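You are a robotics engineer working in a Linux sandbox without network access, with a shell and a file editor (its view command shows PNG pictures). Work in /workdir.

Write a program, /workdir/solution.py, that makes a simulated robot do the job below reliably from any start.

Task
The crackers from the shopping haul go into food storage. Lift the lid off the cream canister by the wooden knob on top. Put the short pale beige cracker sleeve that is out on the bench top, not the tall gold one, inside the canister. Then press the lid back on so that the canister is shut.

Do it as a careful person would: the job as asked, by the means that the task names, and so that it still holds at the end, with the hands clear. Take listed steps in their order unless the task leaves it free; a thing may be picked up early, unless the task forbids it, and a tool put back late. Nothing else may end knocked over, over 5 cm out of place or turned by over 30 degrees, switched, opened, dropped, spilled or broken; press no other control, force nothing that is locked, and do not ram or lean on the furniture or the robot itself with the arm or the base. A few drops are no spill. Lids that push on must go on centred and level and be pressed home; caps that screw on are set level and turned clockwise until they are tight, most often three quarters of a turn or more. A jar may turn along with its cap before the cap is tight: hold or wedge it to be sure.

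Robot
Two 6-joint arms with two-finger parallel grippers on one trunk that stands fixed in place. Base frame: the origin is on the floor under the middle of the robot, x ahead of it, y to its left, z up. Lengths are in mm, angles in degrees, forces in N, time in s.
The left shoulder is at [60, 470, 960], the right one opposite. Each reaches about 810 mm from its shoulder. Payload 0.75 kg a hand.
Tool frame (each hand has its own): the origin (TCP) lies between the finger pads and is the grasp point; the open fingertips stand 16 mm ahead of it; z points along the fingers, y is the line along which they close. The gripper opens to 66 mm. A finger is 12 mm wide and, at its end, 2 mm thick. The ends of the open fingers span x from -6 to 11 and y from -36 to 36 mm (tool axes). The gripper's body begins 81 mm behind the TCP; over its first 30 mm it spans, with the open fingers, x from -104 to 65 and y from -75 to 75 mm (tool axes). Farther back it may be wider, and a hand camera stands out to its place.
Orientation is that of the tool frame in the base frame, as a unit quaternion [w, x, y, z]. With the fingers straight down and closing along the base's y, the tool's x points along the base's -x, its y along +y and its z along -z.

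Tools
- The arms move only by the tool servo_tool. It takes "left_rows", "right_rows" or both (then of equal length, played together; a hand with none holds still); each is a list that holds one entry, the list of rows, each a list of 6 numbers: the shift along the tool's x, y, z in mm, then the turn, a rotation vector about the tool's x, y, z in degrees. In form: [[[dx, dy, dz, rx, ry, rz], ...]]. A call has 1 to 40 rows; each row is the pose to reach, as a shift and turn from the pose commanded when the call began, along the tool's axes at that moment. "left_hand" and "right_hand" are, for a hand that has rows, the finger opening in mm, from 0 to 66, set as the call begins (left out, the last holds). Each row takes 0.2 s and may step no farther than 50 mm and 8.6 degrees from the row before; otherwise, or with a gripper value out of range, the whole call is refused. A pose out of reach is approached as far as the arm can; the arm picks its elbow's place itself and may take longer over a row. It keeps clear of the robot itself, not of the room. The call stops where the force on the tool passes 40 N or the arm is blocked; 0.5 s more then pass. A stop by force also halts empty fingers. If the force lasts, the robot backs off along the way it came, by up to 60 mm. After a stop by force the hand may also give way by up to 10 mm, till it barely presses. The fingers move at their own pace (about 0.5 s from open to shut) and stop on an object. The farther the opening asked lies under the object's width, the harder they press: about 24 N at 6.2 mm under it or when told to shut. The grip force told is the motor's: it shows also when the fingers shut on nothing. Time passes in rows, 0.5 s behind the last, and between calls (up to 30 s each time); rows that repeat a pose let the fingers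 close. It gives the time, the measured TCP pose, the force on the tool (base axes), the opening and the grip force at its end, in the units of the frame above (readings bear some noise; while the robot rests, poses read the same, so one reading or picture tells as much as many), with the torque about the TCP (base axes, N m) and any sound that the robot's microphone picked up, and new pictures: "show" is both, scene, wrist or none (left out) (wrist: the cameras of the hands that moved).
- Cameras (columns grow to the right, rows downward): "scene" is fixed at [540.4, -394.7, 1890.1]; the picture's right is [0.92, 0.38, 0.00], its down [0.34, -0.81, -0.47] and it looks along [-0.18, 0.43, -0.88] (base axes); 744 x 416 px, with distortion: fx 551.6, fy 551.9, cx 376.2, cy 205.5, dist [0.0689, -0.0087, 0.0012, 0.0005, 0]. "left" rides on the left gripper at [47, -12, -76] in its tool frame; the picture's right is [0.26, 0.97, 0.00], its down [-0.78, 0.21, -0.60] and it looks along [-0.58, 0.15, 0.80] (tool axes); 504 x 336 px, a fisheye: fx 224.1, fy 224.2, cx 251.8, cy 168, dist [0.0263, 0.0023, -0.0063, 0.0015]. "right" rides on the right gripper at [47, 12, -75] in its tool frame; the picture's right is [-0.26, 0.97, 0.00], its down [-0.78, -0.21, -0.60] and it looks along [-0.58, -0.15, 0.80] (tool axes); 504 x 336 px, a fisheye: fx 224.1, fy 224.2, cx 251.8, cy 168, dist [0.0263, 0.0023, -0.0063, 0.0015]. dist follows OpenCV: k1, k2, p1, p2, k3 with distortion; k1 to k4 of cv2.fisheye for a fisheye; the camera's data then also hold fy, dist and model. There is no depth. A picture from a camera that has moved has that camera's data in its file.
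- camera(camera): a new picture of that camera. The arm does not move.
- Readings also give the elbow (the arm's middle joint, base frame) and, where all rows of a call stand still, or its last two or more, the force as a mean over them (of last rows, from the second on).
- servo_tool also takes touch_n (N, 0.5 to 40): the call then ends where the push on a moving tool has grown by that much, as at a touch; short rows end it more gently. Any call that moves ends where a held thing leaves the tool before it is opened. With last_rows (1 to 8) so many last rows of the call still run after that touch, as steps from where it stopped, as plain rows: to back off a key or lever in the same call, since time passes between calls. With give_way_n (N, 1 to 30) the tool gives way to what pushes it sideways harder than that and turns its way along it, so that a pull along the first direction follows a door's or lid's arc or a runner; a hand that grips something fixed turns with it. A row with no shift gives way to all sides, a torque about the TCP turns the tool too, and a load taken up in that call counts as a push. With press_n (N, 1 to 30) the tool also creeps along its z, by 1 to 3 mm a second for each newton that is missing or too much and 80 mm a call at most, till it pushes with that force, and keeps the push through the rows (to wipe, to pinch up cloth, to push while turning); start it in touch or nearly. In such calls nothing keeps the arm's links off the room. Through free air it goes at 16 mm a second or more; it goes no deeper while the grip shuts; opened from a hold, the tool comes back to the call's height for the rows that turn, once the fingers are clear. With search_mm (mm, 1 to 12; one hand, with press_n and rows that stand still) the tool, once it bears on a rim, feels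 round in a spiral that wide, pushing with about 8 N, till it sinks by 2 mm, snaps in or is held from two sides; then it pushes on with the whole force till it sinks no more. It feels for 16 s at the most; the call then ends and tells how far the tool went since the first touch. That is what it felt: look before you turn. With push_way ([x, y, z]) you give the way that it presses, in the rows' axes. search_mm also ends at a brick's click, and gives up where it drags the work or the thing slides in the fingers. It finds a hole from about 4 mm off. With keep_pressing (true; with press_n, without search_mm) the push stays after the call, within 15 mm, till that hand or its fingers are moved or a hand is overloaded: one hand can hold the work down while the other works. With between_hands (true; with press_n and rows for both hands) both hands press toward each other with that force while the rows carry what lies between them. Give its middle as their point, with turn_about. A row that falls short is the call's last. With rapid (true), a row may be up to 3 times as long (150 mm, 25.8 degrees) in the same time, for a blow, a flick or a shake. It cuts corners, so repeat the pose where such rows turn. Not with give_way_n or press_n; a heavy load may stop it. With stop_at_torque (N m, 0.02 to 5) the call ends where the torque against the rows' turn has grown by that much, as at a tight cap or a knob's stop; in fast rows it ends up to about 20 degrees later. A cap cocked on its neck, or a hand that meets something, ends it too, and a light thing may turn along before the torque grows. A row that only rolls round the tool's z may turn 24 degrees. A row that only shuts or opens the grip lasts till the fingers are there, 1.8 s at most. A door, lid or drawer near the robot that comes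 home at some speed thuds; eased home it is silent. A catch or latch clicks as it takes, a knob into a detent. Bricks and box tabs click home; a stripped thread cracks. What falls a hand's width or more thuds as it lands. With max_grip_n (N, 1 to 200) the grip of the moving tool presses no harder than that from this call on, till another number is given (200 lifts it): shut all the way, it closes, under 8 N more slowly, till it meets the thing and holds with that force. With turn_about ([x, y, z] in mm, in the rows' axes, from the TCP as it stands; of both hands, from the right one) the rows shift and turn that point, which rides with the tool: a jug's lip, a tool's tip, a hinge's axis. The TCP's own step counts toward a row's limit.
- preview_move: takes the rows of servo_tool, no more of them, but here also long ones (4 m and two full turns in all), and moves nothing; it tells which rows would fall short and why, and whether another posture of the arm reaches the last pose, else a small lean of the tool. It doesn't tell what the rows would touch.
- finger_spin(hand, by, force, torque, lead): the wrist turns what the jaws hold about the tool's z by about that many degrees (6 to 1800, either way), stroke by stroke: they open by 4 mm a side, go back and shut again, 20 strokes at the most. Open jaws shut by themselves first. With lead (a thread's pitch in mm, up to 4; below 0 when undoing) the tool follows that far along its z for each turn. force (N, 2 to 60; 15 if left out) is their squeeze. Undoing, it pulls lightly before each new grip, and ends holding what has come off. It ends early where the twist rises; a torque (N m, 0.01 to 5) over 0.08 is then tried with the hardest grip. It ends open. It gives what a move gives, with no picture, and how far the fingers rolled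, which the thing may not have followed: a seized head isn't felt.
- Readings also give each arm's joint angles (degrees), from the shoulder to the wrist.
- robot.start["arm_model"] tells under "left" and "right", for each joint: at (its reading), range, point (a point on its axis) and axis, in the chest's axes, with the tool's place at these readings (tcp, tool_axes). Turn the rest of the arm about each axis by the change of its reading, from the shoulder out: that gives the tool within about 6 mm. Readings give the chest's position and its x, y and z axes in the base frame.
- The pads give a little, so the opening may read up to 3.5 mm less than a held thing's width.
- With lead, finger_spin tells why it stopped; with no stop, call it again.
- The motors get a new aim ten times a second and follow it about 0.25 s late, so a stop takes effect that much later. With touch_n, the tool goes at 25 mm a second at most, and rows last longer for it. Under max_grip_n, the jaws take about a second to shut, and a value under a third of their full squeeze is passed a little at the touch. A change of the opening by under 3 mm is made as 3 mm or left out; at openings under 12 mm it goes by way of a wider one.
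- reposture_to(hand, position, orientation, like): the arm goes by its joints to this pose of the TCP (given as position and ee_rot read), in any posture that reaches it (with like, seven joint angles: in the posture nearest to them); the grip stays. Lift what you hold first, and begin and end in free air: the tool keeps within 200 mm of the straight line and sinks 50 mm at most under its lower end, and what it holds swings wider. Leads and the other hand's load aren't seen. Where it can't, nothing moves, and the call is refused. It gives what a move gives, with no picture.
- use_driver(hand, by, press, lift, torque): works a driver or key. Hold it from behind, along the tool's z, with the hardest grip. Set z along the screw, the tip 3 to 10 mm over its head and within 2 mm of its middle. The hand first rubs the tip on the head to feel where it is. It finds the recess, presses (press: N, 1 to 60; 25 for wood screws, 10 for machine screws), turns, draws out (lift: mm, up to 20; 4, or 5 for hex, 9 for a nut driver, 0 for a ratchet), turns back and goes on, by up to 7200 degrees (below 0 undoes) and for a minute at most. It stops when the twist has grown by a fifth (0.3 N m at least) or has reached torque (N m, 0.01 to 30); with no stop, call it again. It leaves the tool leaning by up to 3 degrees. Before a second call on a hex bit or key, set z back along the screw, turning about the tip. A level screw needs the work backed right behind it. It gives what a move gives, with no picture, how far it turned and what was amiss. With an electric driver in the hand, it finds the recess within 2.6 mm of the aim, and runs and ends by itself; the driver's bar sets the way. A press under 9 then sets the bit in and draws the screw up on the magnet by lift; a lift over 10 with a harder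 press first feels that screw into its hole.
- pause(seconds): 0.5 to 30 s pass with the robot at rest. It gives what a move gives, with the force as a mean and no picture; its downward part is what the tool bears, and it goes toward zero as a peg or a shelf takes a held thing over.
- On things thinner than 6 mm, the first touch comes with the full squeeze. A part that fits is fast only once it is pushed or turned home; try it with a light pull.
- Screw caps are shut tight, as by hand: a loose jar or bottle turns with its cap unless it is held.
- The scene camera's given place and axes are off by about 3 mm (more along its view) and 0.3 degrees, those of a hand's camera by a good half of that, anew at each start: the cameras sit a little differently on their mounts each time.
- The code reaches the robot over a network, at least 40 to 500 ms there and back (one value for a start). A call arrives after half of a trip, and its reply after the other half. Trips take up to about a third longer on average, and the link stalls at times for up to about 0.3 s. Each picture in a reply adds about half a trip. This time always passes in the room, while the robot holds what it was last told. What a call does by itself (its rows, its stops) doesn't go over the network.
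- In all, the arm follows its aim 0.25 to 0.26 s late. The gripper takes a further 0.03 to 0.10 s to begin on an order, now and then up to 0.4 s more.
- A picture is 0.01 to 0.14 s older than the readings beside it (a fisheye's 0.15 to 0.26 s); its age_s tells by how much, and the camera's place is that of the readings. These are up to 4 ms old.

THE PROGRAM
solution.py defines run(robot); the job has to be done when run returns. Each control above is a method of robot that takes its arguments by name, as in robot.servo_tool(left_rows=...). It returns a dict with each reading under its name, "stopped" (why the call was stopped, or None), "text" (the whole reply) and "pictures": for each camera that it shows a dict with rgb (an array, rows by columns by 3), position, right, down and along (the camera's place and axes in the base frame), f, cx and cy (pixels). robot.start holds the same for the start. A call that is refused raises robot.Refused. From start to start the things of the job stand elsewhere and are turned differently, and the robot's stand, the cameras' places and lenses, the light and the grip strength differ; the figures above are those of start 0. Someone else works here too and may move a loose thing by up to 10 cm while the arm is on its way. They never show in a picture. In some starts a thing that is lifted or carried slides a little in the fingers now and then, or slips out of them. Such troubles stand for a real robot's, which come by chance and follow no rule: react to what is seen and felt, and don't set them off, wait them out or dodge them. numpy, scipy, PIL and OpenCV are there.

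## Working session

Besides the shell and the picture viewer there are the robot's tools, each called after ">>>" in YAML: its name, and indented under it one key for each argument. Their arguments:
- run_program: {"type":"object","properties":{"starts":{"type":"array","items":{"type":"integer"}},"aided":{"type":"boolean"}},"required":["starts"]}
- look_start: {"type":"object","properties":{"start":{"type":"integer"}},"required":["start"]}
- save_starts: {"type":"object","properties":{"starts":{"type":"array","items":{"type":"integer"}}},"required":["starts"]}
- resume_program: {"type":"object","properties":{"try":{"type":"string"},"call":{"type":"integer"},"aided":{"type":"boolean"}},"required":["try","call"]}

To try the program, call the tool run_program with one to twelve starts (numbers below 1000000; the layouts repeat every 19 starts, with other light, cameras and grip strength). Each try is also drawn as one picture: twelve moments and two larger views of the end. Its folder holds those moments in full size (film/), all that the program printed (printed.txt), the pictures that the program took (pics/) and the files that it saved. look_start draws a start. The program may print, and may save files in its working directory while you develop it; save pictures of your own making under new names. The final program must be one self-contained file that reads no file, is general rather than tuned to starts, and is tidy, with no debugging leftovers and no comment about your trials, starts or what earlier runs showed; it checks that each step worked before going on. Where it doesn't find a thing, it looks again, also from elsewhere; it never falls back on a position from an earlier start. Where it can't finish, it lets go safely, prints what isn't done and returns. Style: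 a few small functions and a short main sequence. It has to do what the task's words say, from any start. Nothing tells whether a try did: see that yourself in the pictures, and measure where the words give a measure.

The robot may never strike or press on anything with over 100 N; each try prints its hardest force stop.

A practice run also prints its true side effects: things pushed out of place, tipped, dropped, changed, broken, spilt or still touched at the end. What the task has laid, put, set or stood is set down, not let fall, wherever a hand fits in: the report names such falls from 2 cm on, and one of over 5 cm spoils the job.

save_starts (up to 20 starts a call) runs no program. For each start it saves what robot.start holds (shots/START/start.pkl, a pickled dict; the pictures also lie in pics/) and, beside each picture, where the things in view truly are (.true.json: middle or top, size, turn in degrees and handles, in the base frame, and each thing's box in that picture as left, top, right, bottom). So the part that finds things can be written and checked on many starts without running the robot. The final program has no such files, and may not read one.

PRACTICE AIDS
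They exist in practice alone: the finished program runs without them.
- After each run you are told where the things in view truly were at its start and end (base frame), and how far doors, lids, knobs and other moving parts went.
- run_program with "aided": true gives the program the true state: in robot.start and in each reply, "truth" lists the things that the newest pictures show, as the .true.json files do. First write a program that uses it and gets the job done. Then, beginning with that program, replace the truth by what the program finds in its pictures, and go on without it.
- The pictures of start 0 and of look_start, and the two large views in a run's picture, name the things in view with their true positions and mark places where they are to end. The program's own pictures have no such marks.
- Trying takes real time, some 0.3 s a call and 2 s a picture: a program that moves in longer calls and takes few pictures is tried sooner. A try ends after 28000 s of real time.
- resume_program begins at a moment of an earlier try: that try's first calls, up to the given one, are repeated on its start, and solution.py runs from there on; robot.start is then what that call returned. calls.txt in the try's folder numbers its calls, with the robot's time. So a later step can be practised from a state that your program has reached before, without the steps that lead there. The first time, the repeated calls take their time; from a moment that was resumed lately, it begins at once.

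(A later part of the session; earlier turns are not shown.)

View /workdir/view/sc0.png

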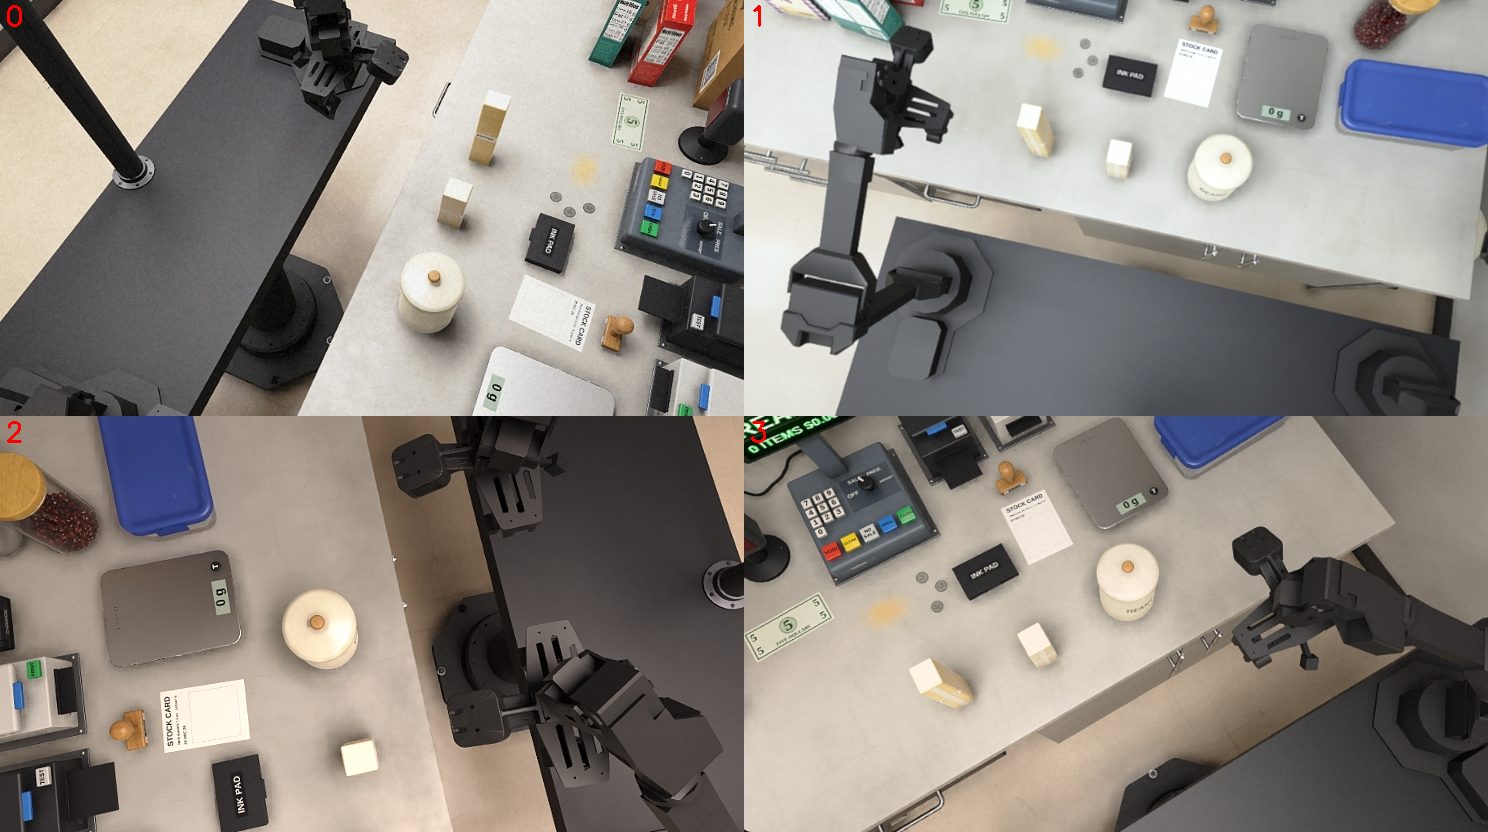

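View /workdir/view/sc1.png

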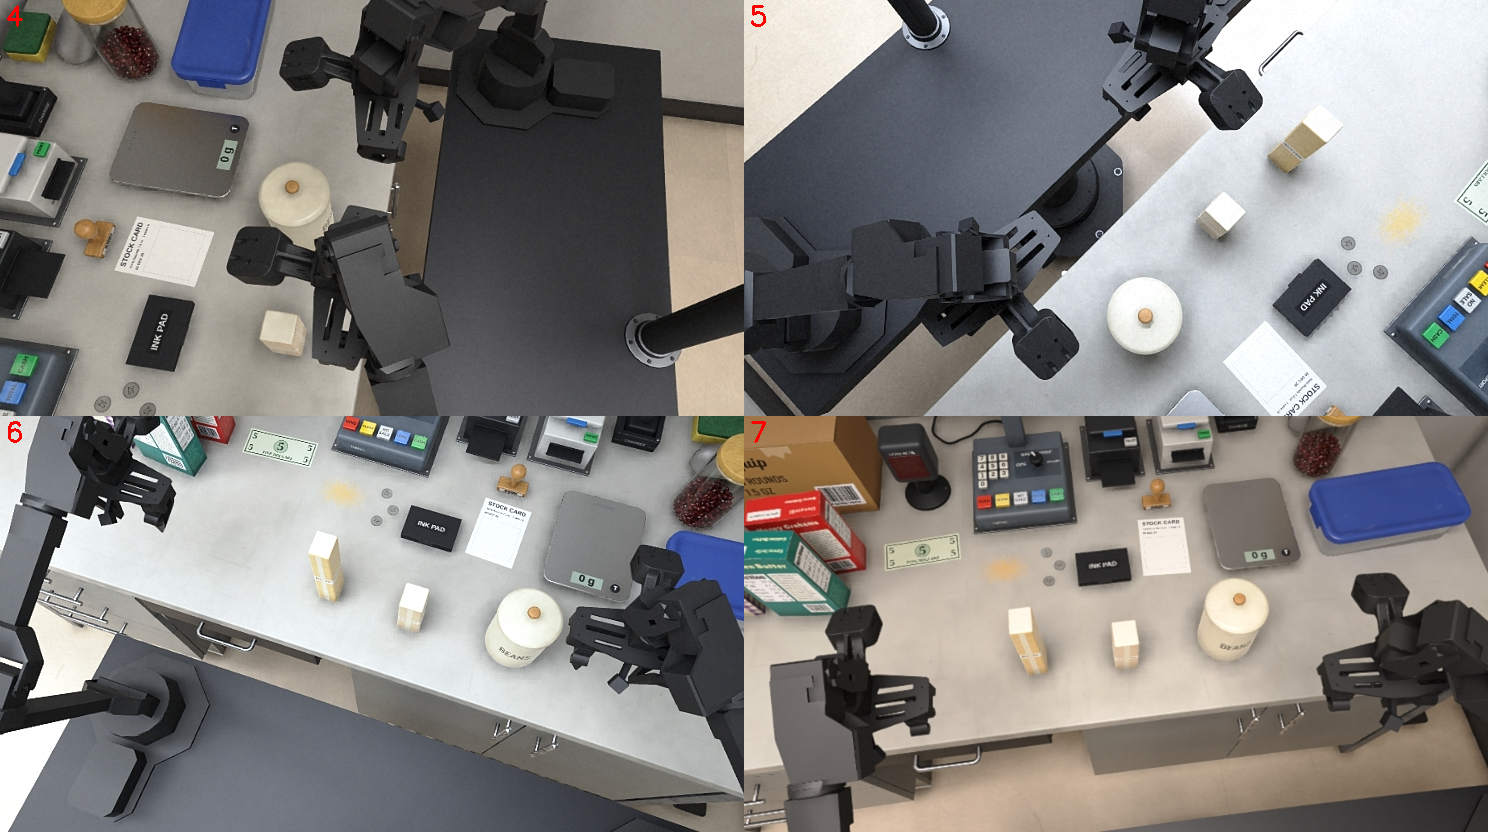

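View /workdir/view/sc2.png

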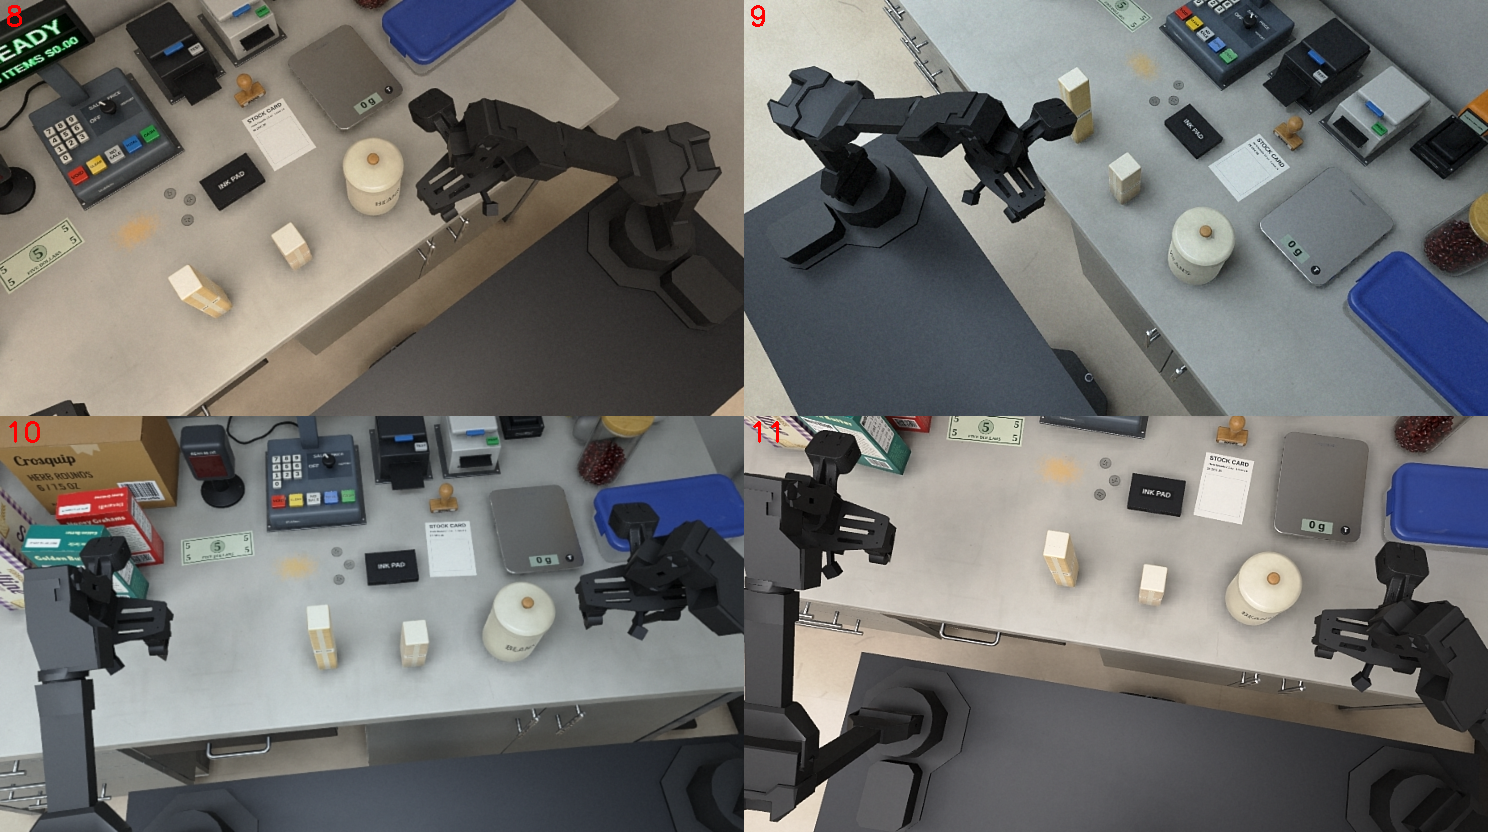

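View /workdir/view/sc3.png

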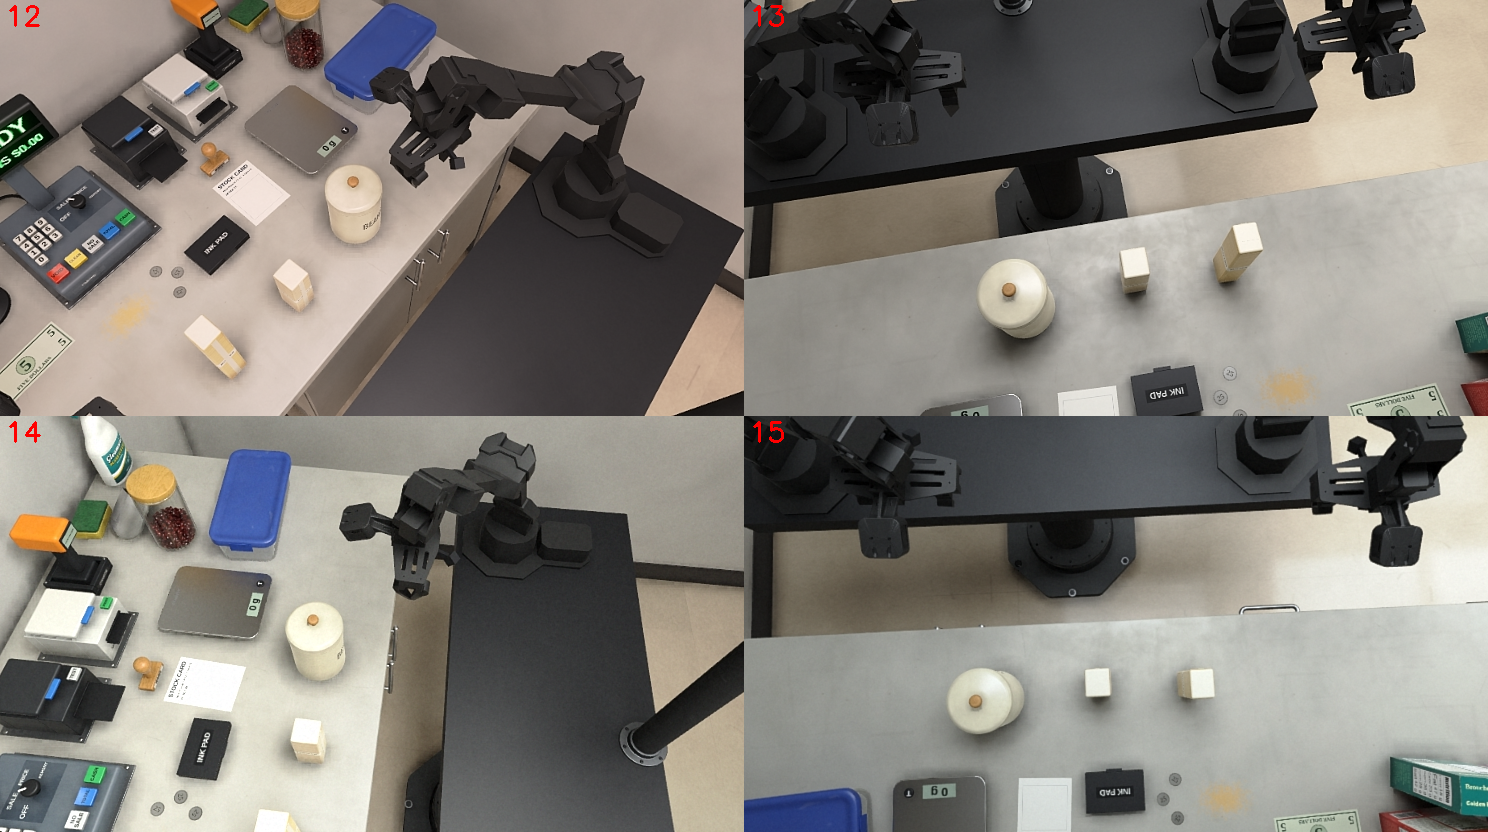

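View /workdir/view/sc4.png

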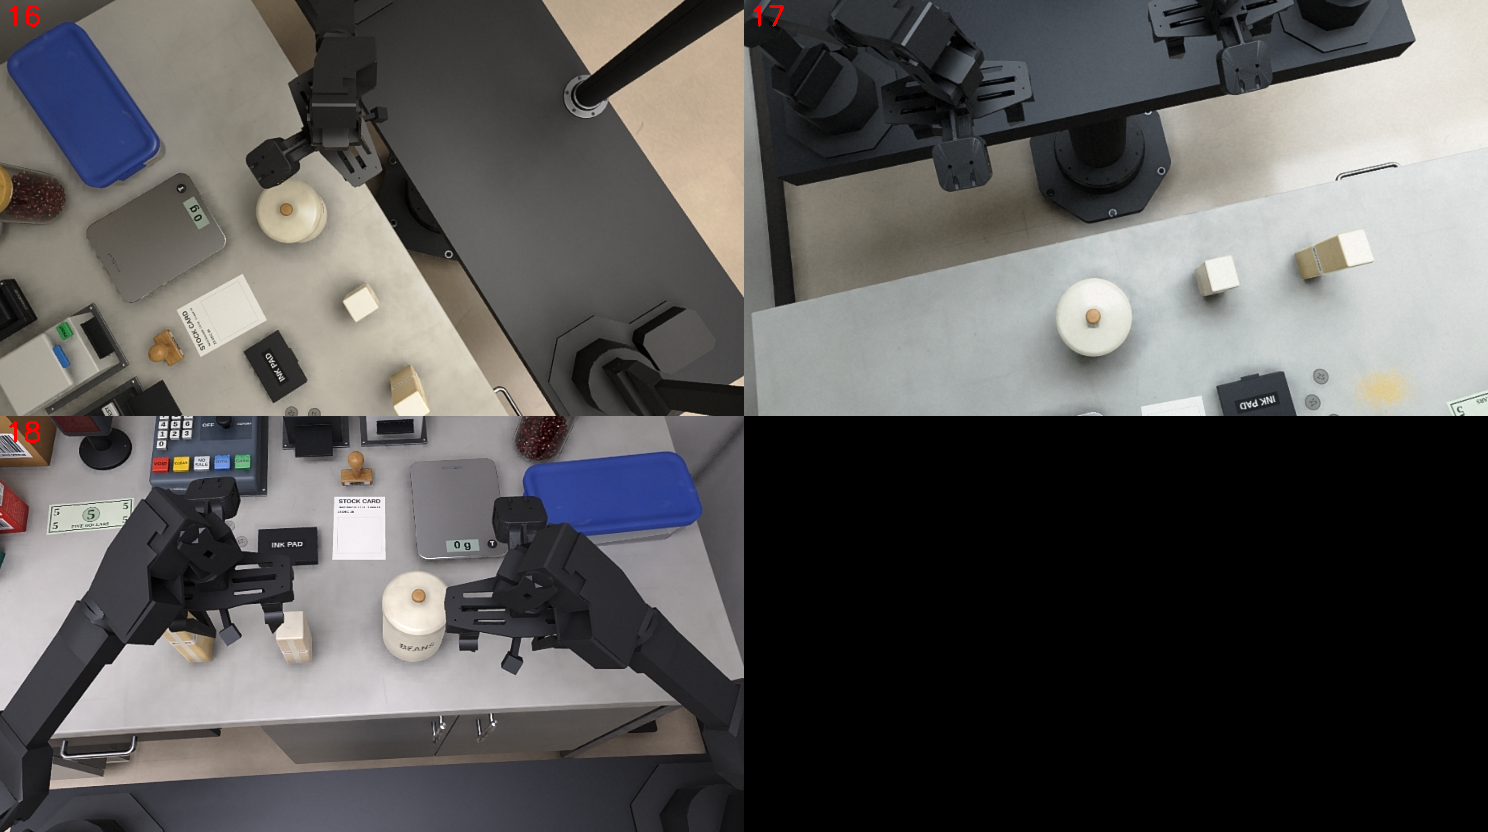

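```bash
cd /workdir; cat > kin.py <<'EOF'
import numpy as np
from scipy.spatial.transform import Rotation as Rot
from scipy.optimize import least_squares
def fk(model,q,chest=np.array([0,0,960.])):
    R=np.eye(3);t=np.zeros(3);pts=[]
    for a,p,q0,qq in zip(model['axis'],model['point'],model['at'],q):
        a=np.array(a,float);p=np.array(p,float)
        pts.append(R@p+t+chest)
        if np.linalg.norm(a)<.5: continue
        r=Rot.from_rotvec(a/np.linalg.norm(a)*np.radians(qq-q0)).as_matrix()
        t=R@(p-r@p)+t; R=R@r
    return R@np.array(model['tcp'])+t+chest, R@np.array(model['tool_axes']).T, pts
def tool(az,tilt,top):
    az,tilt=np.radians(az),np.radians(tilt)
    h=np.array([np.cos(az),np.sin(az),0]);z=h*np.sin(tilt)+np.array([0,0,-np.cos(tilt)])
    y=np.array([-np.sin(az),np.cos(az),0])*(-1 if top else 1)
    return np.column_stack([np.cross(y,z),y,z])
def ik(model,p,R,q0):
    idx=[0,1,3,4,5,6]
    def f(x):
        q=np.zeros(7);q[idx]=x
        P,RR,_=fk(model,q)
        return np.r_[P-p,200*Rot.from_matrix(RR@R.T).as_rotvec()]
    s=least_squares(f,np.array(q0)[idx])
    q=np.zeros(7);q[idx]=s.x
    return q,np.linalg.norm(s.fun)
EOF
python3 -c "
import pickle,numpy as np
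from kin import *
np.set_printoptions(precision=1,suppress=True)
s=pickle.load(open('shots/0/start.pkl','rb'));m=s['arm_model']['right']
for c in [(501,-45),(551,-95),(401,-145)]:
  rad=np.degrees(np.arctan2(c[1]+470,c[0]-60))
  for z in (975,1015,1115):
    for tilt in (30,40,45):
      for d in (15,):
        q,e=ik(m,np.array([*c,z]),tool(rad+d,tilt,True),[40,20,0,60,0,70,170])
        print(c,z,tilt,d,q,round(e,1))
"

```

```text
(501, -45) 975 30 15 [ 41.1  34.2   0.   61.   10.6  56.5 158.5] 0.0
(501, -45) 975 40 15 [ 40.1  28.8   0.   73.9  18.8  40.3 150.7] 0.0
(501, -45) 975 45 15 [ 39.6  27.    0.   79.3  25.6  33.  144.1] 0.0
(501, -45) 1015 30 15 [ 41.1  33.9   0.   53.8   9.8  63.8 160. ] 0.0
(501, -45) 1015 40 15 [ 40.1  27.4   0.   68.5  16.6  46.8 153.8] 0.0
(501, -45) 1015 45 15 [ 39.6  25.2   0.   74.4  21.9  39.1 148.7] 0.0
(501, -45) 1115 30 15 [ 41.1  46.4   0.   11.2   8.8  92.7 164.9] 4.2
(501, -45) 1115 40 15 [ 40.1  29.4   0.   45.9  13.1  66.7 160. ] 0.0
(501, -45) 1115 45 15 [ 39.6  25.2   0.   55.2  16.2  57.3 157.1] 0.0
(551, -95) 975 30 15 [ 34.5  35.5   0.   58.7  10.5  57.4 158.7] 0.0
(551, -95) 975 40 15 [ 33.5  29.9   0.   72.   18.5  41.  151.2] 0.0
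(551, -95) 975 45 15 [ 33.   28.1   0.   77.5  25.   33.6 144.8] 0.0
(551, -95) 1015 30 15 [ 34.5  35.4   0.   51.1   9.7  64.9 160.2] 0.0
(551, -95) 1015 40 15 [ 33.5  28.6   0.   66.5  16.4  47.5 154.1] 0.0
(551, -95) 1015 45 15 [ 33.   26.3   0.   72.6  21.5  39.7 149.2] 0.0
(551, -95) 1115 30 15 [ 34.5  46.6   0.   11.2   8.8  91.8 164.9] 7.4
(551, -95) 1115 40 15 [ 33.5  31.2   0.   42.9  13.   67.9 160.4] 0.0
(551, -95) 1115 45 15 [ 33.   26.6   0.   52.9  16.   58.1 157.4] 0.0
(401, -145) 975 30 15 [ 39.7   6.6   0.  103.5  14.   42.  152.9] 0.0
(401, -145) 975 40 15 [ 38.2   3.4   0.  111.9  27.3  29.3 139.8] 0.0
(401, -145) 975 45 15 [ 37.4   2.3   0.  115.7  39.3  23.9 127.8] 0.0
(401, -145) 1015 30 15 [ 39.7   4.5   0.   98.3  12.4  49.2 155.2] 0.0
(401, -145) 1015 40 15 [ 38.2   0.6   0.  107.1  22.4  36.2 145.6] 0.0
(401, -145) 1015 45 15 [ 37.4  -0.8   0.  111.2  30.7  30.1 137.5] 0.0
(401, -145) 1115 30 15 [ 39.7   3.4   0.   80.5  10.1  67.7 159.5] 0.0
(401, -145) 1115 40 15 [ 38.2  -2.1   0.   91.   16.1  54.  154.4] 0.0
(401, -145) 1115 45 15 [ 37.4  -4.4   0.   95.8  20.4  47.4 150.5] 0.0
```

>>> look_start:
  start: 18

```text
t: 0.0
left_position: [306.0, 178.7, 1182.3]
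left_ee_rot: [-0.003, 0.002, 1.0, 0.003]
left_ft_force: [0.1, 0.8, -0.4]
left_torque: [-0.06, -0.08, 0.02]
left_grip_width: 65.9
left_finger_force: 0.1
left_joint angles: [49.7, 11.5, 0.0, 50.8, 0.2, 118.3, 49.6]
left_elbow: [136.2, 379.9, 1242.0]
right_position: [264.0, -121.3, 1181.3]
right_ee_rot: [-0.003, 0.0, 1.0, -0.004]
right_ft_force: [0.4, 0.1, 1.7]
right_torque: [-0.02, 0.05, 0.03]
right_grip_width: 65.9
right_finger_force: 0.1
right_joint angles: [59.6, 17.8, 0.0, 41.3, 0.1, 121.5, 59.7]
right_elbow: [135.0, -342.0, 1226.9]
chest position: [0.1, 0.2, 960.1]
chest axes: [[1.0, 0.0, 0.0], [0.0, 1.0, 0.0], [0.0, 0.0, 1.0]]
pictures: runs/002_start18/pics/000_scene.png, runs/002_start18/pics/000_right.png, runs/002_start18/pics/000_left.png
```

View /workdir/runs/002_start18/pics/000_right.png

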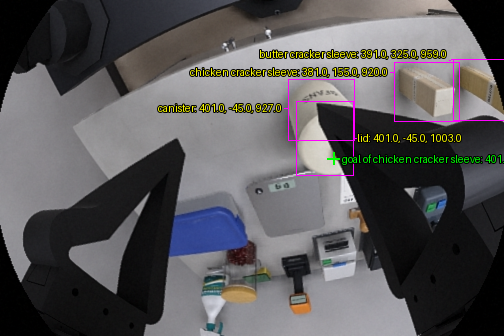

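```bash
cd /workdir; cat > dev.py <<'EOF'
import numpy as np, pickle
from scipy.spatial.transform import Rotation as Rot
from kin import *
np.set_printoptions(precision=1,suppress=True,linewidth=200)
def quat(q): return Rot.from_quat([q[1],q[2],q[3],q[0]]).as_matrix()
class D:
    def __init__(s,robot):
        s.r=robot;s.last=robot.start;s.log=[robot.start];s.n=0
    def pose(s,h): return np.array(s.last[h+'_position']),quat(s.last[h+'_ee_rot'])
    def call(s,name,tag='',**k):
        s.last=getattr(s.r,name)(**k) ; s.n+=1
        s.last['tag']=tag
        s.log.append(s.last)
        return s.last
    def rep(s,h,tag=''):
        l=s.last
        print(s.n,tag,'t',l.get('t'),h,l[h+'_position'],'F',l[h+'_ft_force'],'w',l[h+'_grip_width'],l[h+'_finger_force'],'q',l[h+'_joint angles'],l['stopped'])
    def rows(s,h,dp,dR,step=30,ang=7):
        p,R=s.pose(h)
        a=R.T@dp; b=np.degrees(R.T@Rot.from_matrix(dR).as_rotvec())
        n=int(max(1,np.ceil(np.linalg.norm(a)/step),np.ceil(np.linalg.norm(b)/ang)))
        return [[*(a*i/n),*(b*i/n)] for i in range(1,n+1)]
    def shift(s,h,dp,dR=np.eye(3),grip=None,step=30,tag='',hold=0,**k):
        rows=s.rows(h,np.array(dp,float),dR,step)
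        rows+= [rows[-1]]*hold
        k[h+'_rows']=[[[float(x) for x in r] for r in rows]]
        if grip is not None: k[h+'_hand']=grip
        s.call('servo_tool',tag,**k); s.rep(h,tag)
    def goto(s,h,p,R,**k):
        p0,R0=s.pose(h)
        s.shift(h,np.array(p)-p0,R@R0.T,**k)
        p0,R0=s.pose(h)
        print('    err',p0-p,np.degrees(Rot.from_matrix(R0@R.T).as_rotvec()))
    def save(s): pickle.dump(s.log,open('log.pkl','wb'))
    def truth(s,name):
        for l in s.log[::-1]:
            for t in l.get('truth',[]) or []:
                if t['name']==name: return t
EOF
cat > solution.py <<'EOF'
import sys; sys.path.insert(0,'/workdir')
from dev import *
def run(robot):
    d=D(robot)
    print(robot.start['truth'])
    c=np.array(d.truth('lid')['handles'][0])
    h='right'
    rad=np.degrees(np.arctan2(c[1]+470,c[0]-60))
    try:
        d.goto('left',[300,470,1180],tool(0,0,False))
        d.goto(h,[330,-250,1150],tool(rad,0,False),show='both')
        d.goto(h,c+[-60,-60,100],tool(rad,10,False),show='both')
        print(d.last['text'])
        d.goto(h,[330,-250,1150],tool(rad,10,False))
        R=tool(rad+15,35,True)
        q,e=ik(robot.start['arm_model'][h],np.array([330,-250,1150.]),R,[40,20,0,60,0,70,170])
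        print(q,e)
        qq=Rot.from_matrix(R).as_quat()
        d.call('reposture_to',hand=h,position=[330,-250,1150],orientation=[qq[3],*qq[:3]],like=list(q)); d.rep(h)
        print(d.last['text'])
        d.goto(h,c+[-60,-60,100],R,show='both')
        d.goto(h,c+[0,0,100],R,show='both')
        d.goto(h,c+[0,0,50],R,show='both')
        d.goto(h,c+[0,0,50],R,show='both')
        d.goto('left',[400,200,1150],tool(-40,0,False),show='both')
    finally:
        d.save()
EOF
```

```text
(no output)
```

>>> run_program:
  starts: [0]
  aided: true

```text
start 0: the program ran to its end; ended at 21 s after 10 calls; force stops 0; side effects: none; picture: runs/003_start0/film.png
truly, at the start (base frame, mm): canister middle [501.0, -45.0, 927.0], turned -90.0 degrees; chicken cracker sleeve middle [481.0, 155.0, 920.0], turned -90.0 degrees; lid middle [501.0, -45.0, 1003.0], turned -90.0 degrees; butter cracker sleeve middle [491.0, 325.0, 959.0], turned -90.0 degrees
truly, at the end (base frame, mm): canister middle [501.0, -45.0, 927.0], turned -90.0 degrees; chicken cracker sleeve middle [481.0, 155.0, 920.0], turned -90.0 degrees; lid middle [501.0, -45.0, 1003.0], turned -90.0 degrees; butter cracker sleeve middle [491.0, 325.0, 959.0], turned -90.0 degrees; stock card middle [725.0, 40.0, 860.0], turned -93.0 degrees; bench scale middle [750.0, -150.0, 869.0], turned -90.0 degrees; clip middle [712.0, -265.0, 928.0], turned to 0.0 degrees (shut 0.0, open 100.0); ink pad lid middle [683.0, 175.0, 876.0], turned to -0.0 degrees (shut 0.0, open 180.0); ink pad middle [684.0, 175.0, 865.0], turned -90.0 degrees; rubber stamp middle [835.0, 40.0, 899.0], turned -90.0 degrees; coin middle [670.0, 290.0, 861.0], turned 60.0 degrees; coin middle [705.0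, 265.0, 861.0], turned 110.0 degrees; large food tub lid middle [720.0, -410.0, 936.0], turned -87.0 degrees
truly, parts that move: clip turns from 0 (shut) to 100 (open) degrees: 0 at the start, 0 to 0 on the way, 0 at the end; bench scale tare button slides from 0 (shut) to 2 (open) mm: -0 at the start, -0 to -0 on the way, -0 at the end; ink pad lid turns from 0 (shut) to 180 (open) degrees: -0 at the start, -0 to -0 on the way, -0 at the end; print key slides from 0 (shut) to 3 (open) mm: -0 at the start, -0 to -0 on the way, -0 at the end
6, -0.7]
left_elbow: [26.0, 469.0, 1264.0]
right_position: [437.8, -110.4, 1121.7]
right_ee_rot: [0.079, -0.376, 0.923, 0.03]
right_ft_force: [-9.1, -9.6, -5.2]
right_torque: [0.08, -0.24, -0.02]
right_grip_width: 66.0
right_finger_force: 0.0
right_joint angles: [43.6, 40.0, 0.0, 16.2, -0.1, 114.1, -0.8]
right_elbow: [233.1, -305.0, 1152.0]
right hand out of reach, approached as far as the arm can: row 7 (row 7: the arm is stretched; short by 8.0 mm and 0.0 degrees)
right joints allow a turn about the tool's z of: [170.0, -170.0]
chest position: [-0.1, -0.1, 960.2]
chest axes: [[1.0, 0.0, 0.0], [0.0, 1.0, 0.0], [0.0, 0.0, 1.0]]
4  t 9.6 right [331.7, -244.0, 1143.8] F [10.1, 9.5, 9.5] w 66.0 0.0 q [39.3, -5.0, 0.0, 80.1, 0.9, 96.2, -4.5] None
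    err [ 1.7  6.  -6.2] [-0.7  0.9 -0. ]
[ 30.  -21.    0.  101.   17.3  69.3 149.4] 8.564086446221646e-14
5  t 12.6 right [333.5, -247.6, 1140.3] F [11.4, 7.6, 7.9] w 66.0 0.2 q [30.1, -19.4, 0.0, 100.9, 17.1, 69.7, 149.0] None
t: 12.6
left_position: [301.7, 472.5, 1176.4]
left_ee_rot: [-0.005, -0.003, 1.0, -0.008]
left_ft_force: [4.0, -0.6, 2.3]
left_torque: [0.03, 0.05, 0.06]
left_grip_width: 66.0
left_finger_force: 0.0
left_joint angles: [-1.4, -17.7, 0.0, 85.7, 1.0, 112.6, -0.7]
left_elbow: [25.0, 468.9, 1264.0]
right_position: [333.5, -247.6, 1140.3]
right_ee_rot: [-0.146, 0.833, 0.473, 0.246]
right_ft_force: [11.4, 7.6, 7.9]
right_torque: [-0.28, 0.25, 0.08]
right_grip_width: 66.0
right_finger_force: 0.2
right_joint angles: [30.1, -19.4, 0.0, 100.9, 17.1, 69.7, 149.0]
right_elbow: [23.0, -492.1, 1263.1]
chest position: [-0.1, -0.1, 960.2]
chest axes: [[1.0, 0.0, 0.0], [0.0, 1.0, 0.0], [0.0, 0.0, 1.0]]
6  t 14.4 right [438.0, -109.4, 1127.0] F [-12.0, -11.9, -9.8] w 66.0 0.1 q [39.5, 10.7, 0.0, 70.6, 12.0, 65.0, 159.0] None
    err [-3.  -4.4  7. ] [ 0.4 -0.6 -0.3]
7  t 16.1 right [503.7, -44.8, 1119.5] F [-18.9, -16.4, -12.3] w 66.0 0.1 q [40.5, 37.9, 0.0, 27.9, 10.4, 80.8, 163.2] None
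    err [ 2.7  0.2 -0.5] [-0.1  0.1 -0.3]
8  t 17.4 right [506.6, -41.1, 1048.1] F [25.1, 20.3, 7.6] w 66.0 0.1 q [40.5, 34.2, 0.0, 48.0, 11.2, 66.6, 160.3] None
    err [  5.6   3.9 -21.9] [-1.3  1.5 -0.2]
9  t 18.4 right [500.0, -45.0, 1071.6] F [23.5, 18.0, 8.7] w 66.0 0.1 q [40.6, 30.9, 0.0, 49.8, 11.5, 65.8, 159.8] None
    err [-1.   0.   1.6] [ 0.1 -0.3  0.1]
10  t 21.3 left [396.9, 201.2, 1149.5] F [-19.1, 16.4, -18.4] w 66.0 0.1 q [38.7, 20.4, 0.0, 44.2, -0.3, 115.5, -1.3] None
    err [-3.1  1.2 -0.5] [ 0.2 -0.2  0.1]
```

```bash
cd /workdir; ls -R runs/003_start0; cat runs/003_start0/calls.txt; head -c 3000 runs/003_start0/printed.txt
```

```text
runs/003_start0:
calls.txt
film
film.png
log.pkl
pics
printed.txt
solution.py

runs/003_start0/film:
00_0s.png
01_5s.png
02_7s.png
03_7s.png
04_13s.png
05_14s.png
06_16s.png
07_17s.png
08_18s.png
09_18s.png
10_21s.png
11_21s.png

runs/003_start0/pics:
000_left.json
000_left.png
000_right.json
000_right.png
000_scene.json
000_scene.png
002_right.json
002_right.png
002_scene.json
002_scene.png
003_right.json
003_right.png
003_scene.json
003_scene.png
007_right.json
007_right.png
007_scene.json
007_scene.png
008_right.json
008_right.png
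008_scene.json
008_scene.png
009_right.json
009_right.png
009_scene.json
009_scene.png
010_right.json
010_right.png
010_scene.json
010_scene.png
011_left.json
011_left.png
011_scene.json
011_scene.png
1 3.0 s servo_tool
2 5.2 s servo_tool
3 7.5 s servo_tool
4 9.6 s servo_tool
5 12.6 s reposture_to
6 14.4 s servo_tool
7 16.1 s servo_tool
8 17.4 s servo_tool
9 18.4 s servo_tool
10 21.3 s servo_tool
[{'name': 'canister', 'centre': [501.0, -45.0, 927.0], 'size': [106.0, 106.0, 135.0], 'yaw': -90.0, 'tilt': 0, 'foot_top_z': [860.0, 995.0]}, {'name': 'chicken cracker sleeve', 'centre': [481.0, 155.0, 920.0], 'size': [44.0, 49.0, 120.0], 'yaw': -90.0, 'tilt': 0, 'foot_top_z': [860.0, 980.0]}, {'name': 'lid', 'centre': [501.0, -45.0, 1003.0], 'size': [112.0, 112.0, 44.0], 'yaw': -90.0, 'tilt': 0, 'foot_top_z': [981.0, 1025.0], 'handles': [[501.0, -45.0, 1020.0]]}, {'name': 'butter cracker sleeve', 'centre': [491.0, 325.0, 959.0], 'size': [38.0, 47.0, 198.0], 'yaw': -90.0, 'tilt': 0, 'foot_top_z': [860.0, 1058.0]}]
1  t 3.0 left [302.1, 470.6, 1176.5] F [9.1, -0.8, 9.2] w 66.0 0.1 q [-0.8, -17.6, 0.0, 85.7, 0.9, 112.6, -0.4] None
    err [ 2.1  0.6 -3.5] [-0.8  0.6  0.2]
2  t 5.2 right [328.4, -250.9, 1150.4] F [-10.2, -9.0, -11.5] w 66.0 0.1 q [39.4, 0.2, 0.0, 72.2, -0.3, 107.6, -4.3] None
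    err [-1.6 -0.9  0.4] [-0.2 -0.2 -0.4]
3  t 7.5 right [437.8, -110.4, 1121.7] F [-9.1, -9.6, -5.2] w 66.0 0.0 q [43.6, 40.0, 0.0, 16.2, -0.1, 114.1, -0.8] None
    err [-3.2 -5.4  1.7] [-0.4  0.1  0.4]
t: 7.5
left_position: [301.9, 472.5, 1176.2]
left_ee_rot: [-0.005, -0.003, 1.0, -0.008]
left_ft_force: [4.3, -0.2, 2.5]
left_torque: [0.03, 0.09, 0.08]
left_grip_width: 66.0
left_finger_force: 0.1
left_joint angles: [-1.4, -17.7, 0.0, 85.7, 1.0, 112.6, -0.7]
left_elbow: [26.0, 469.0, 1264.0]
right_position: [437.8, -110.4, 1121.7]
right_ee_rot: [0.079, -0.376, 0.923, 0.03]
right_ft_force: [-9.1, -9.6, -5.2]
right_torque: [0.08, -0.24, -0.02]
right_grip_width: 66.0
right_finger_force: 0.0
right_joint angles: [43.6, 40.0, 0.0, 16.2, -0.1, 114.1, -0.8]
right_elbow: [233.1, -305.0, 1152.0]
right hand out of reach, approached as far as the arm can: row 7 (row 7: the arm is stretched; short by 8.0 mm and 0.0 degrees)
right joints allow a turn about the tool's z of: [170.0, -170.0]
chest position: [-0.1, -0.1, 960.2]
chest axes: [[1.0, 0.0, 0.0], [0.0, 1.0, 0.0], [0.0, 0.0, 1.0]]
4  t 9.6 right [331.7, -244.0, 1143.8] F [10.1, 9.5, 9.5] w 66.0 0.0 q [39.3, -5.0, 0.0, 80.1, 0.9, 96.2, -4.5] None
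    err [ 1.7  6.  -6.2] [-0.7  0.9 -0. ]
[ 30.  -21.    0.  101.   17.3  69.3 149.4] 8.564086446221646e-14
5  t 12.6 right [333.5, -247.6, 1140.3] F [11.4, 7.6, 7.9] w 66.0 0.2 q [30.1, -19.4, 0.0, 100.9, 17.1, 69.7, 149.0] None
t: 12.6
left_position: [301.7, 472.5, 1176.4]
left_ee_rot: [-0.005, -0.003, 1.0, -0.008]
left_ft_force: [4.0, -0.6, 2.3]
left_torque: [0.03, 0.05, 0.06]
left_grip_width: 66.0
left_finger_force: 0.0
left_joint angles: [-1.4, -17.7, 0.0, 85.7, 1.0, 112.6, -0.7]
left_elbow: [25.0, 468.9, 1264.0]
right_position: [333.5, -247.6, 1140.3]
right_ee_rot: [-0.146, 0.833, 0.473, 0.246]
right_ft_force: [11.4, 7.6, 7.9]
right_torque: [-0.28, 0.25, 0.08]
right_grip_width: 66.0
right_finger_force: 0.2
right_joint angles: [30.1, -19.4, 0.0, 100.9, 17.1, 69.7, 149.0]
right_elbow: [23.0, -492.1, 1263.1]
chest position: [-0.1, -0.1, 960.2]
chest axes: [[1.0, 0.0, 0.0], 
```

View /workdir/runs/003_start0/film.png

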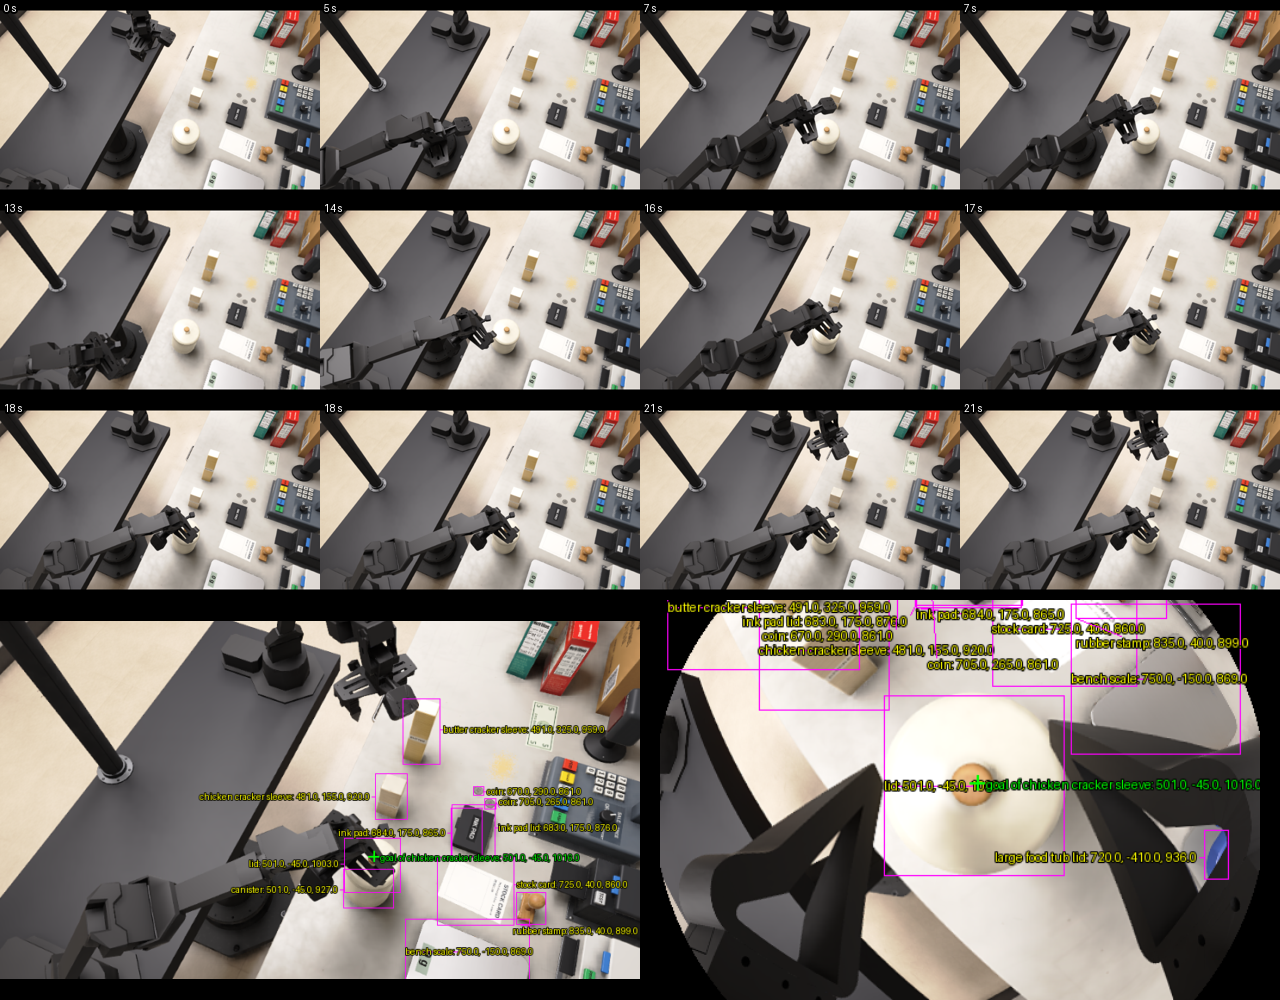

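```bash
cd /workdir; cat > vis.py <<'EOF'
import numpy as np, cv2, pickle
def axes(p): return np.array([p['right'],p['down'],p['along']],float)
def proj(p,X):
    c=(np.asarray(X,float)-p['position'])@axes(p).T
    k=p['dist']
    if p['model']=='fisheye':
        r=np.hypot(c[...,0],c[...,1])+1e-9; th=np.arctan2(r,c[...,2]);t2=th*th
        s=th*(1+t2*(k[0]+t2*(k[1]+t2*(k[2]+t2*k[3]))))/r
        x,y=c[...,0]*s,c[...,1]*s
    else:
        a,b=c[...,0]/c[...,2],c[...,1]/c[...,2];r2=a*a+b*b
        s=1+r2*(k[0]+r2*(k[1]+r2*k[4]))
        x=a*s+2*k[2]*a*b+k[3]*(r2+2*a*a);y=b*s+k[2]*(r2+2*b*b)+2*k[3]*a*b
    return np.stack([p['cx']+p['f']*x,p['cy']+p['fy']*y],-1)
def circ(c,r,n=72):
    a=np.linspace(0,2*np.pi,n);return np.array(c)+r*np.c_[np.cos(a),np.sin(a),0*a]
def box(c,s,yaw):
    a=np.radians(yaw);R=np.array([[np.cos(a),-np.sin(a),0],[np.sin(a),np.cos(a),0],[0,0,1]])
    V=np.array([[i,j,k] for i in(-.5,.5) for j in(-.5,.5) for k in(-.5,.5)])
    return [np.linspace(V[i],V[j],10)*s@R.T+c for i in range(8) for j in range(i) if np.abs(V[i]-V[j]).sum()==1]
def draw(p,curves,sc=2,col=(0,0,255),im=None):
    if im is None: im=cv2.resize(p['rgb'][:,:,::-1],None,fx=sc,fy=sc,interpolation=cv2.INTER_CUBIC)
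    for c in curves:
        u=(proj(p,c)+.5)*sc-.5
        cv2.polylines(im,[np.round(u*16).astype(np.int32)],False,col,1,cv2.LINE_AA,4)
    return im
def sheet(ims,cols,name):
    h=max(i.shape[0] for i in ims);w=max(i.shape[1] for i in ims)
    ims=[cv2.copyMakeBorder(i,0,h-i.shape[0],0,w-i.shape[1],0) for i in ims]
    while len(ims)%cols: ims.append(ims[0]*0)
    cv2.imwrite(name,np.vstack([np.hstack(ims[k:k+cols]) for k in range(0,len(ims),cols)]))
EOF
python3 -c "
from vis import *
L=pickle.load(open('runs/003_start0/log.pkl','rb'))
cur=[circ([501,-45,995],56),circ([501,-45,860],53),circ([501,-45,1025],11)]+box([481,155,920],[44,49,120],-90)+box([491,325,959],[38,47,198],-90)
ims=[]
for i,h in [(2,'right'),(3,'right'),(6,'right'),(7,'right'),(9,'right'),(10,'left')]:
    ims.append(draw(L[i]['pictures'][h],cur,sc=1.5))
sheet(ims,2,'view/a.png')
"

```

```text
(no output)
```

View /workdir/view/a.png

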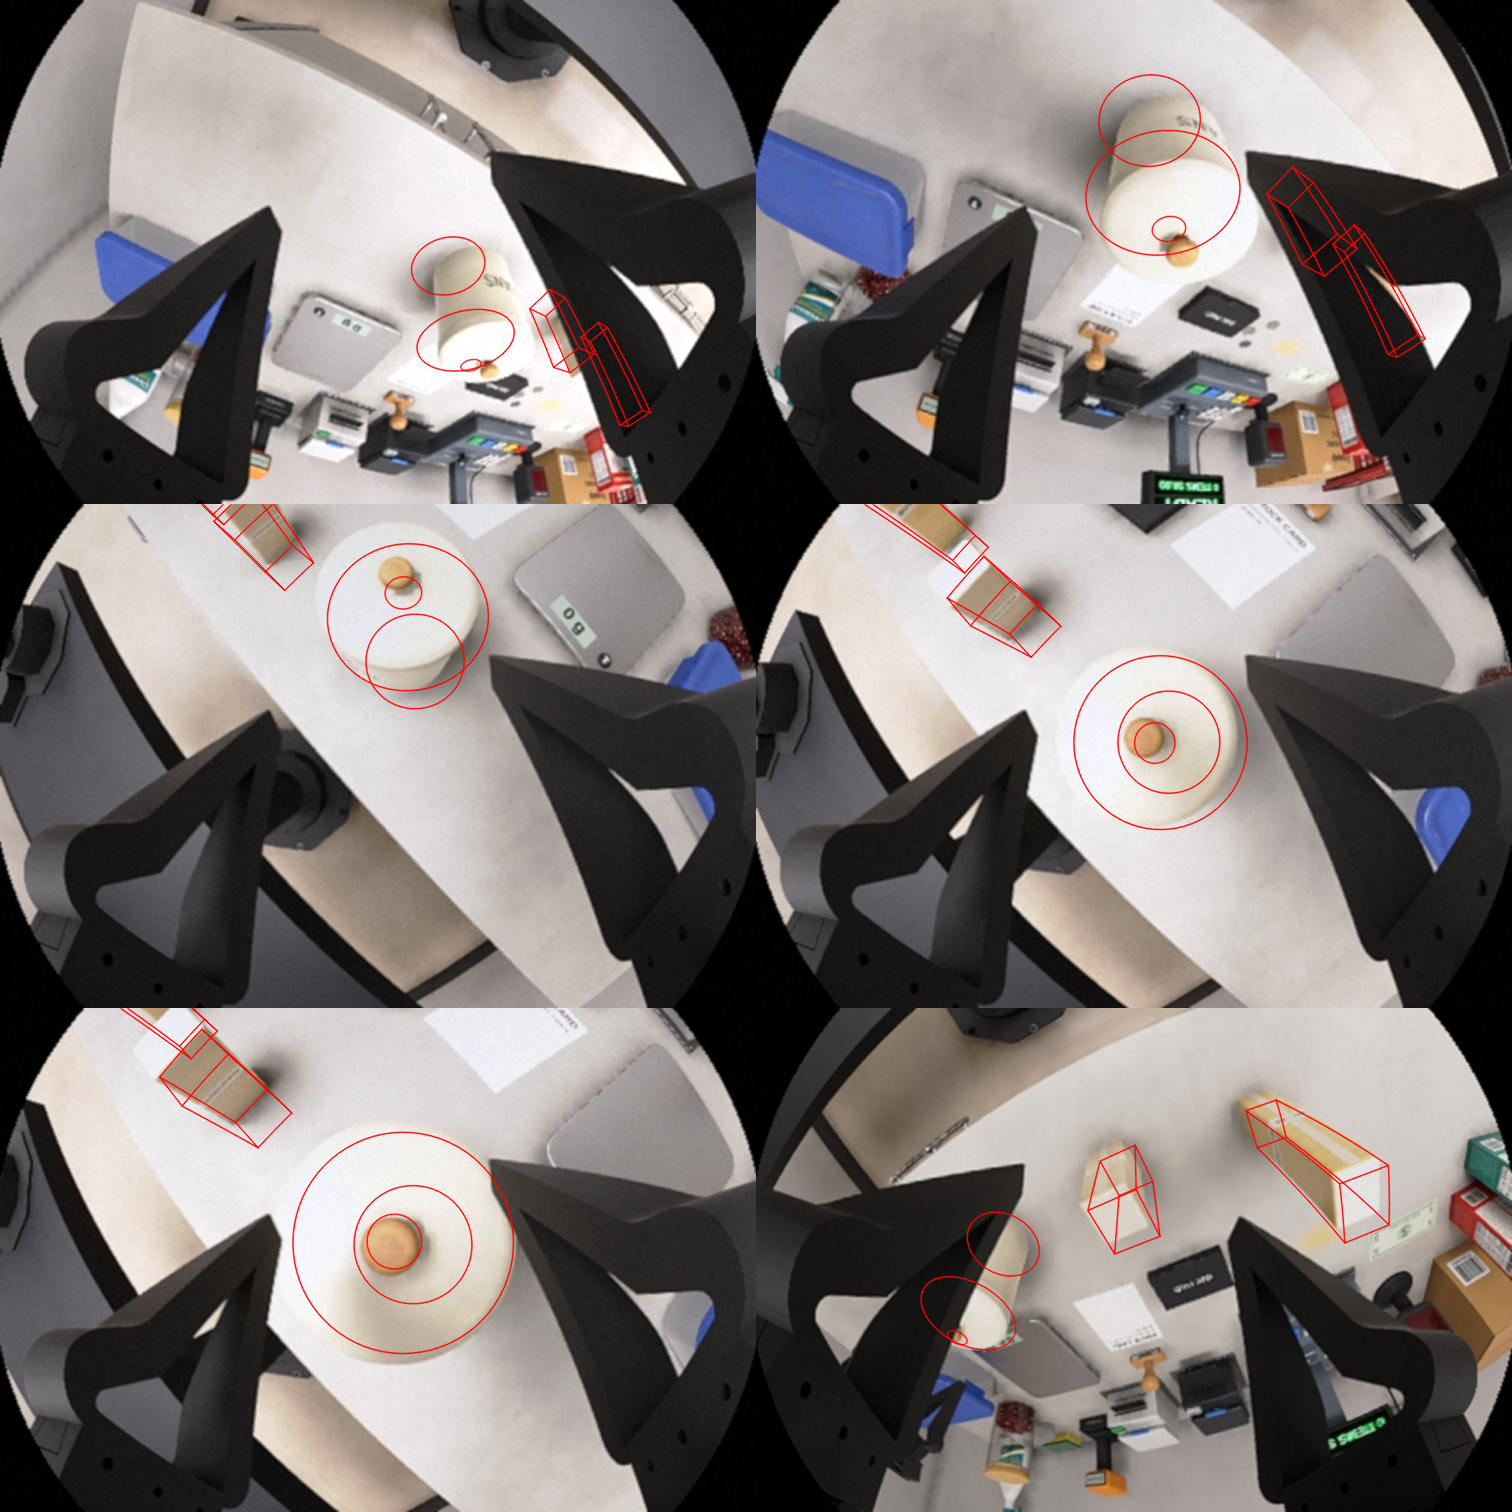

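```bash
cd /workdir; python3 -c "
from vis import *
L=pickle.load(open('runs/003_start0/log.pkl','rb'))
ims=[]
for i,h in [(3,'right'),(7,'right'),(10,'left')]:
    rgb=L[i]['pictures'][h]['rgb']
    lab=cv2.cvtColor(cv2.GaussianBlur(rgb.astype(np.float32)/255,(0,0),1.0),cv2.COLOR_RGB2Lab)
    for c,lo,hi in [(0,60,100),(1,-8,8),(2,-4,16)]:
        ims.append(cv2.cvtColor(np.clip((lab[...,c]-lo)/(hi-lo)*255,0,255).astype(np.uint8),cv2.COLOR_GRAY2BGR))
sheet(ims,3,'view/a.png')
ims=[cv2.resize(L[3]['pictures']['right']['rgb'][50:200,200:360,::-1],None,fx=5,fy=5,interpolation=cv2.INTER_CUBIC),cv2.resize(L[10]['pictures']['left']['rgb'][40:190,200:440,::-1],None,fx=4,fy=4,interpolation=cv2.INTER_CUBIC)]
sheet(ims,2,'view/b.png')
"

```

```text
(no output)
```

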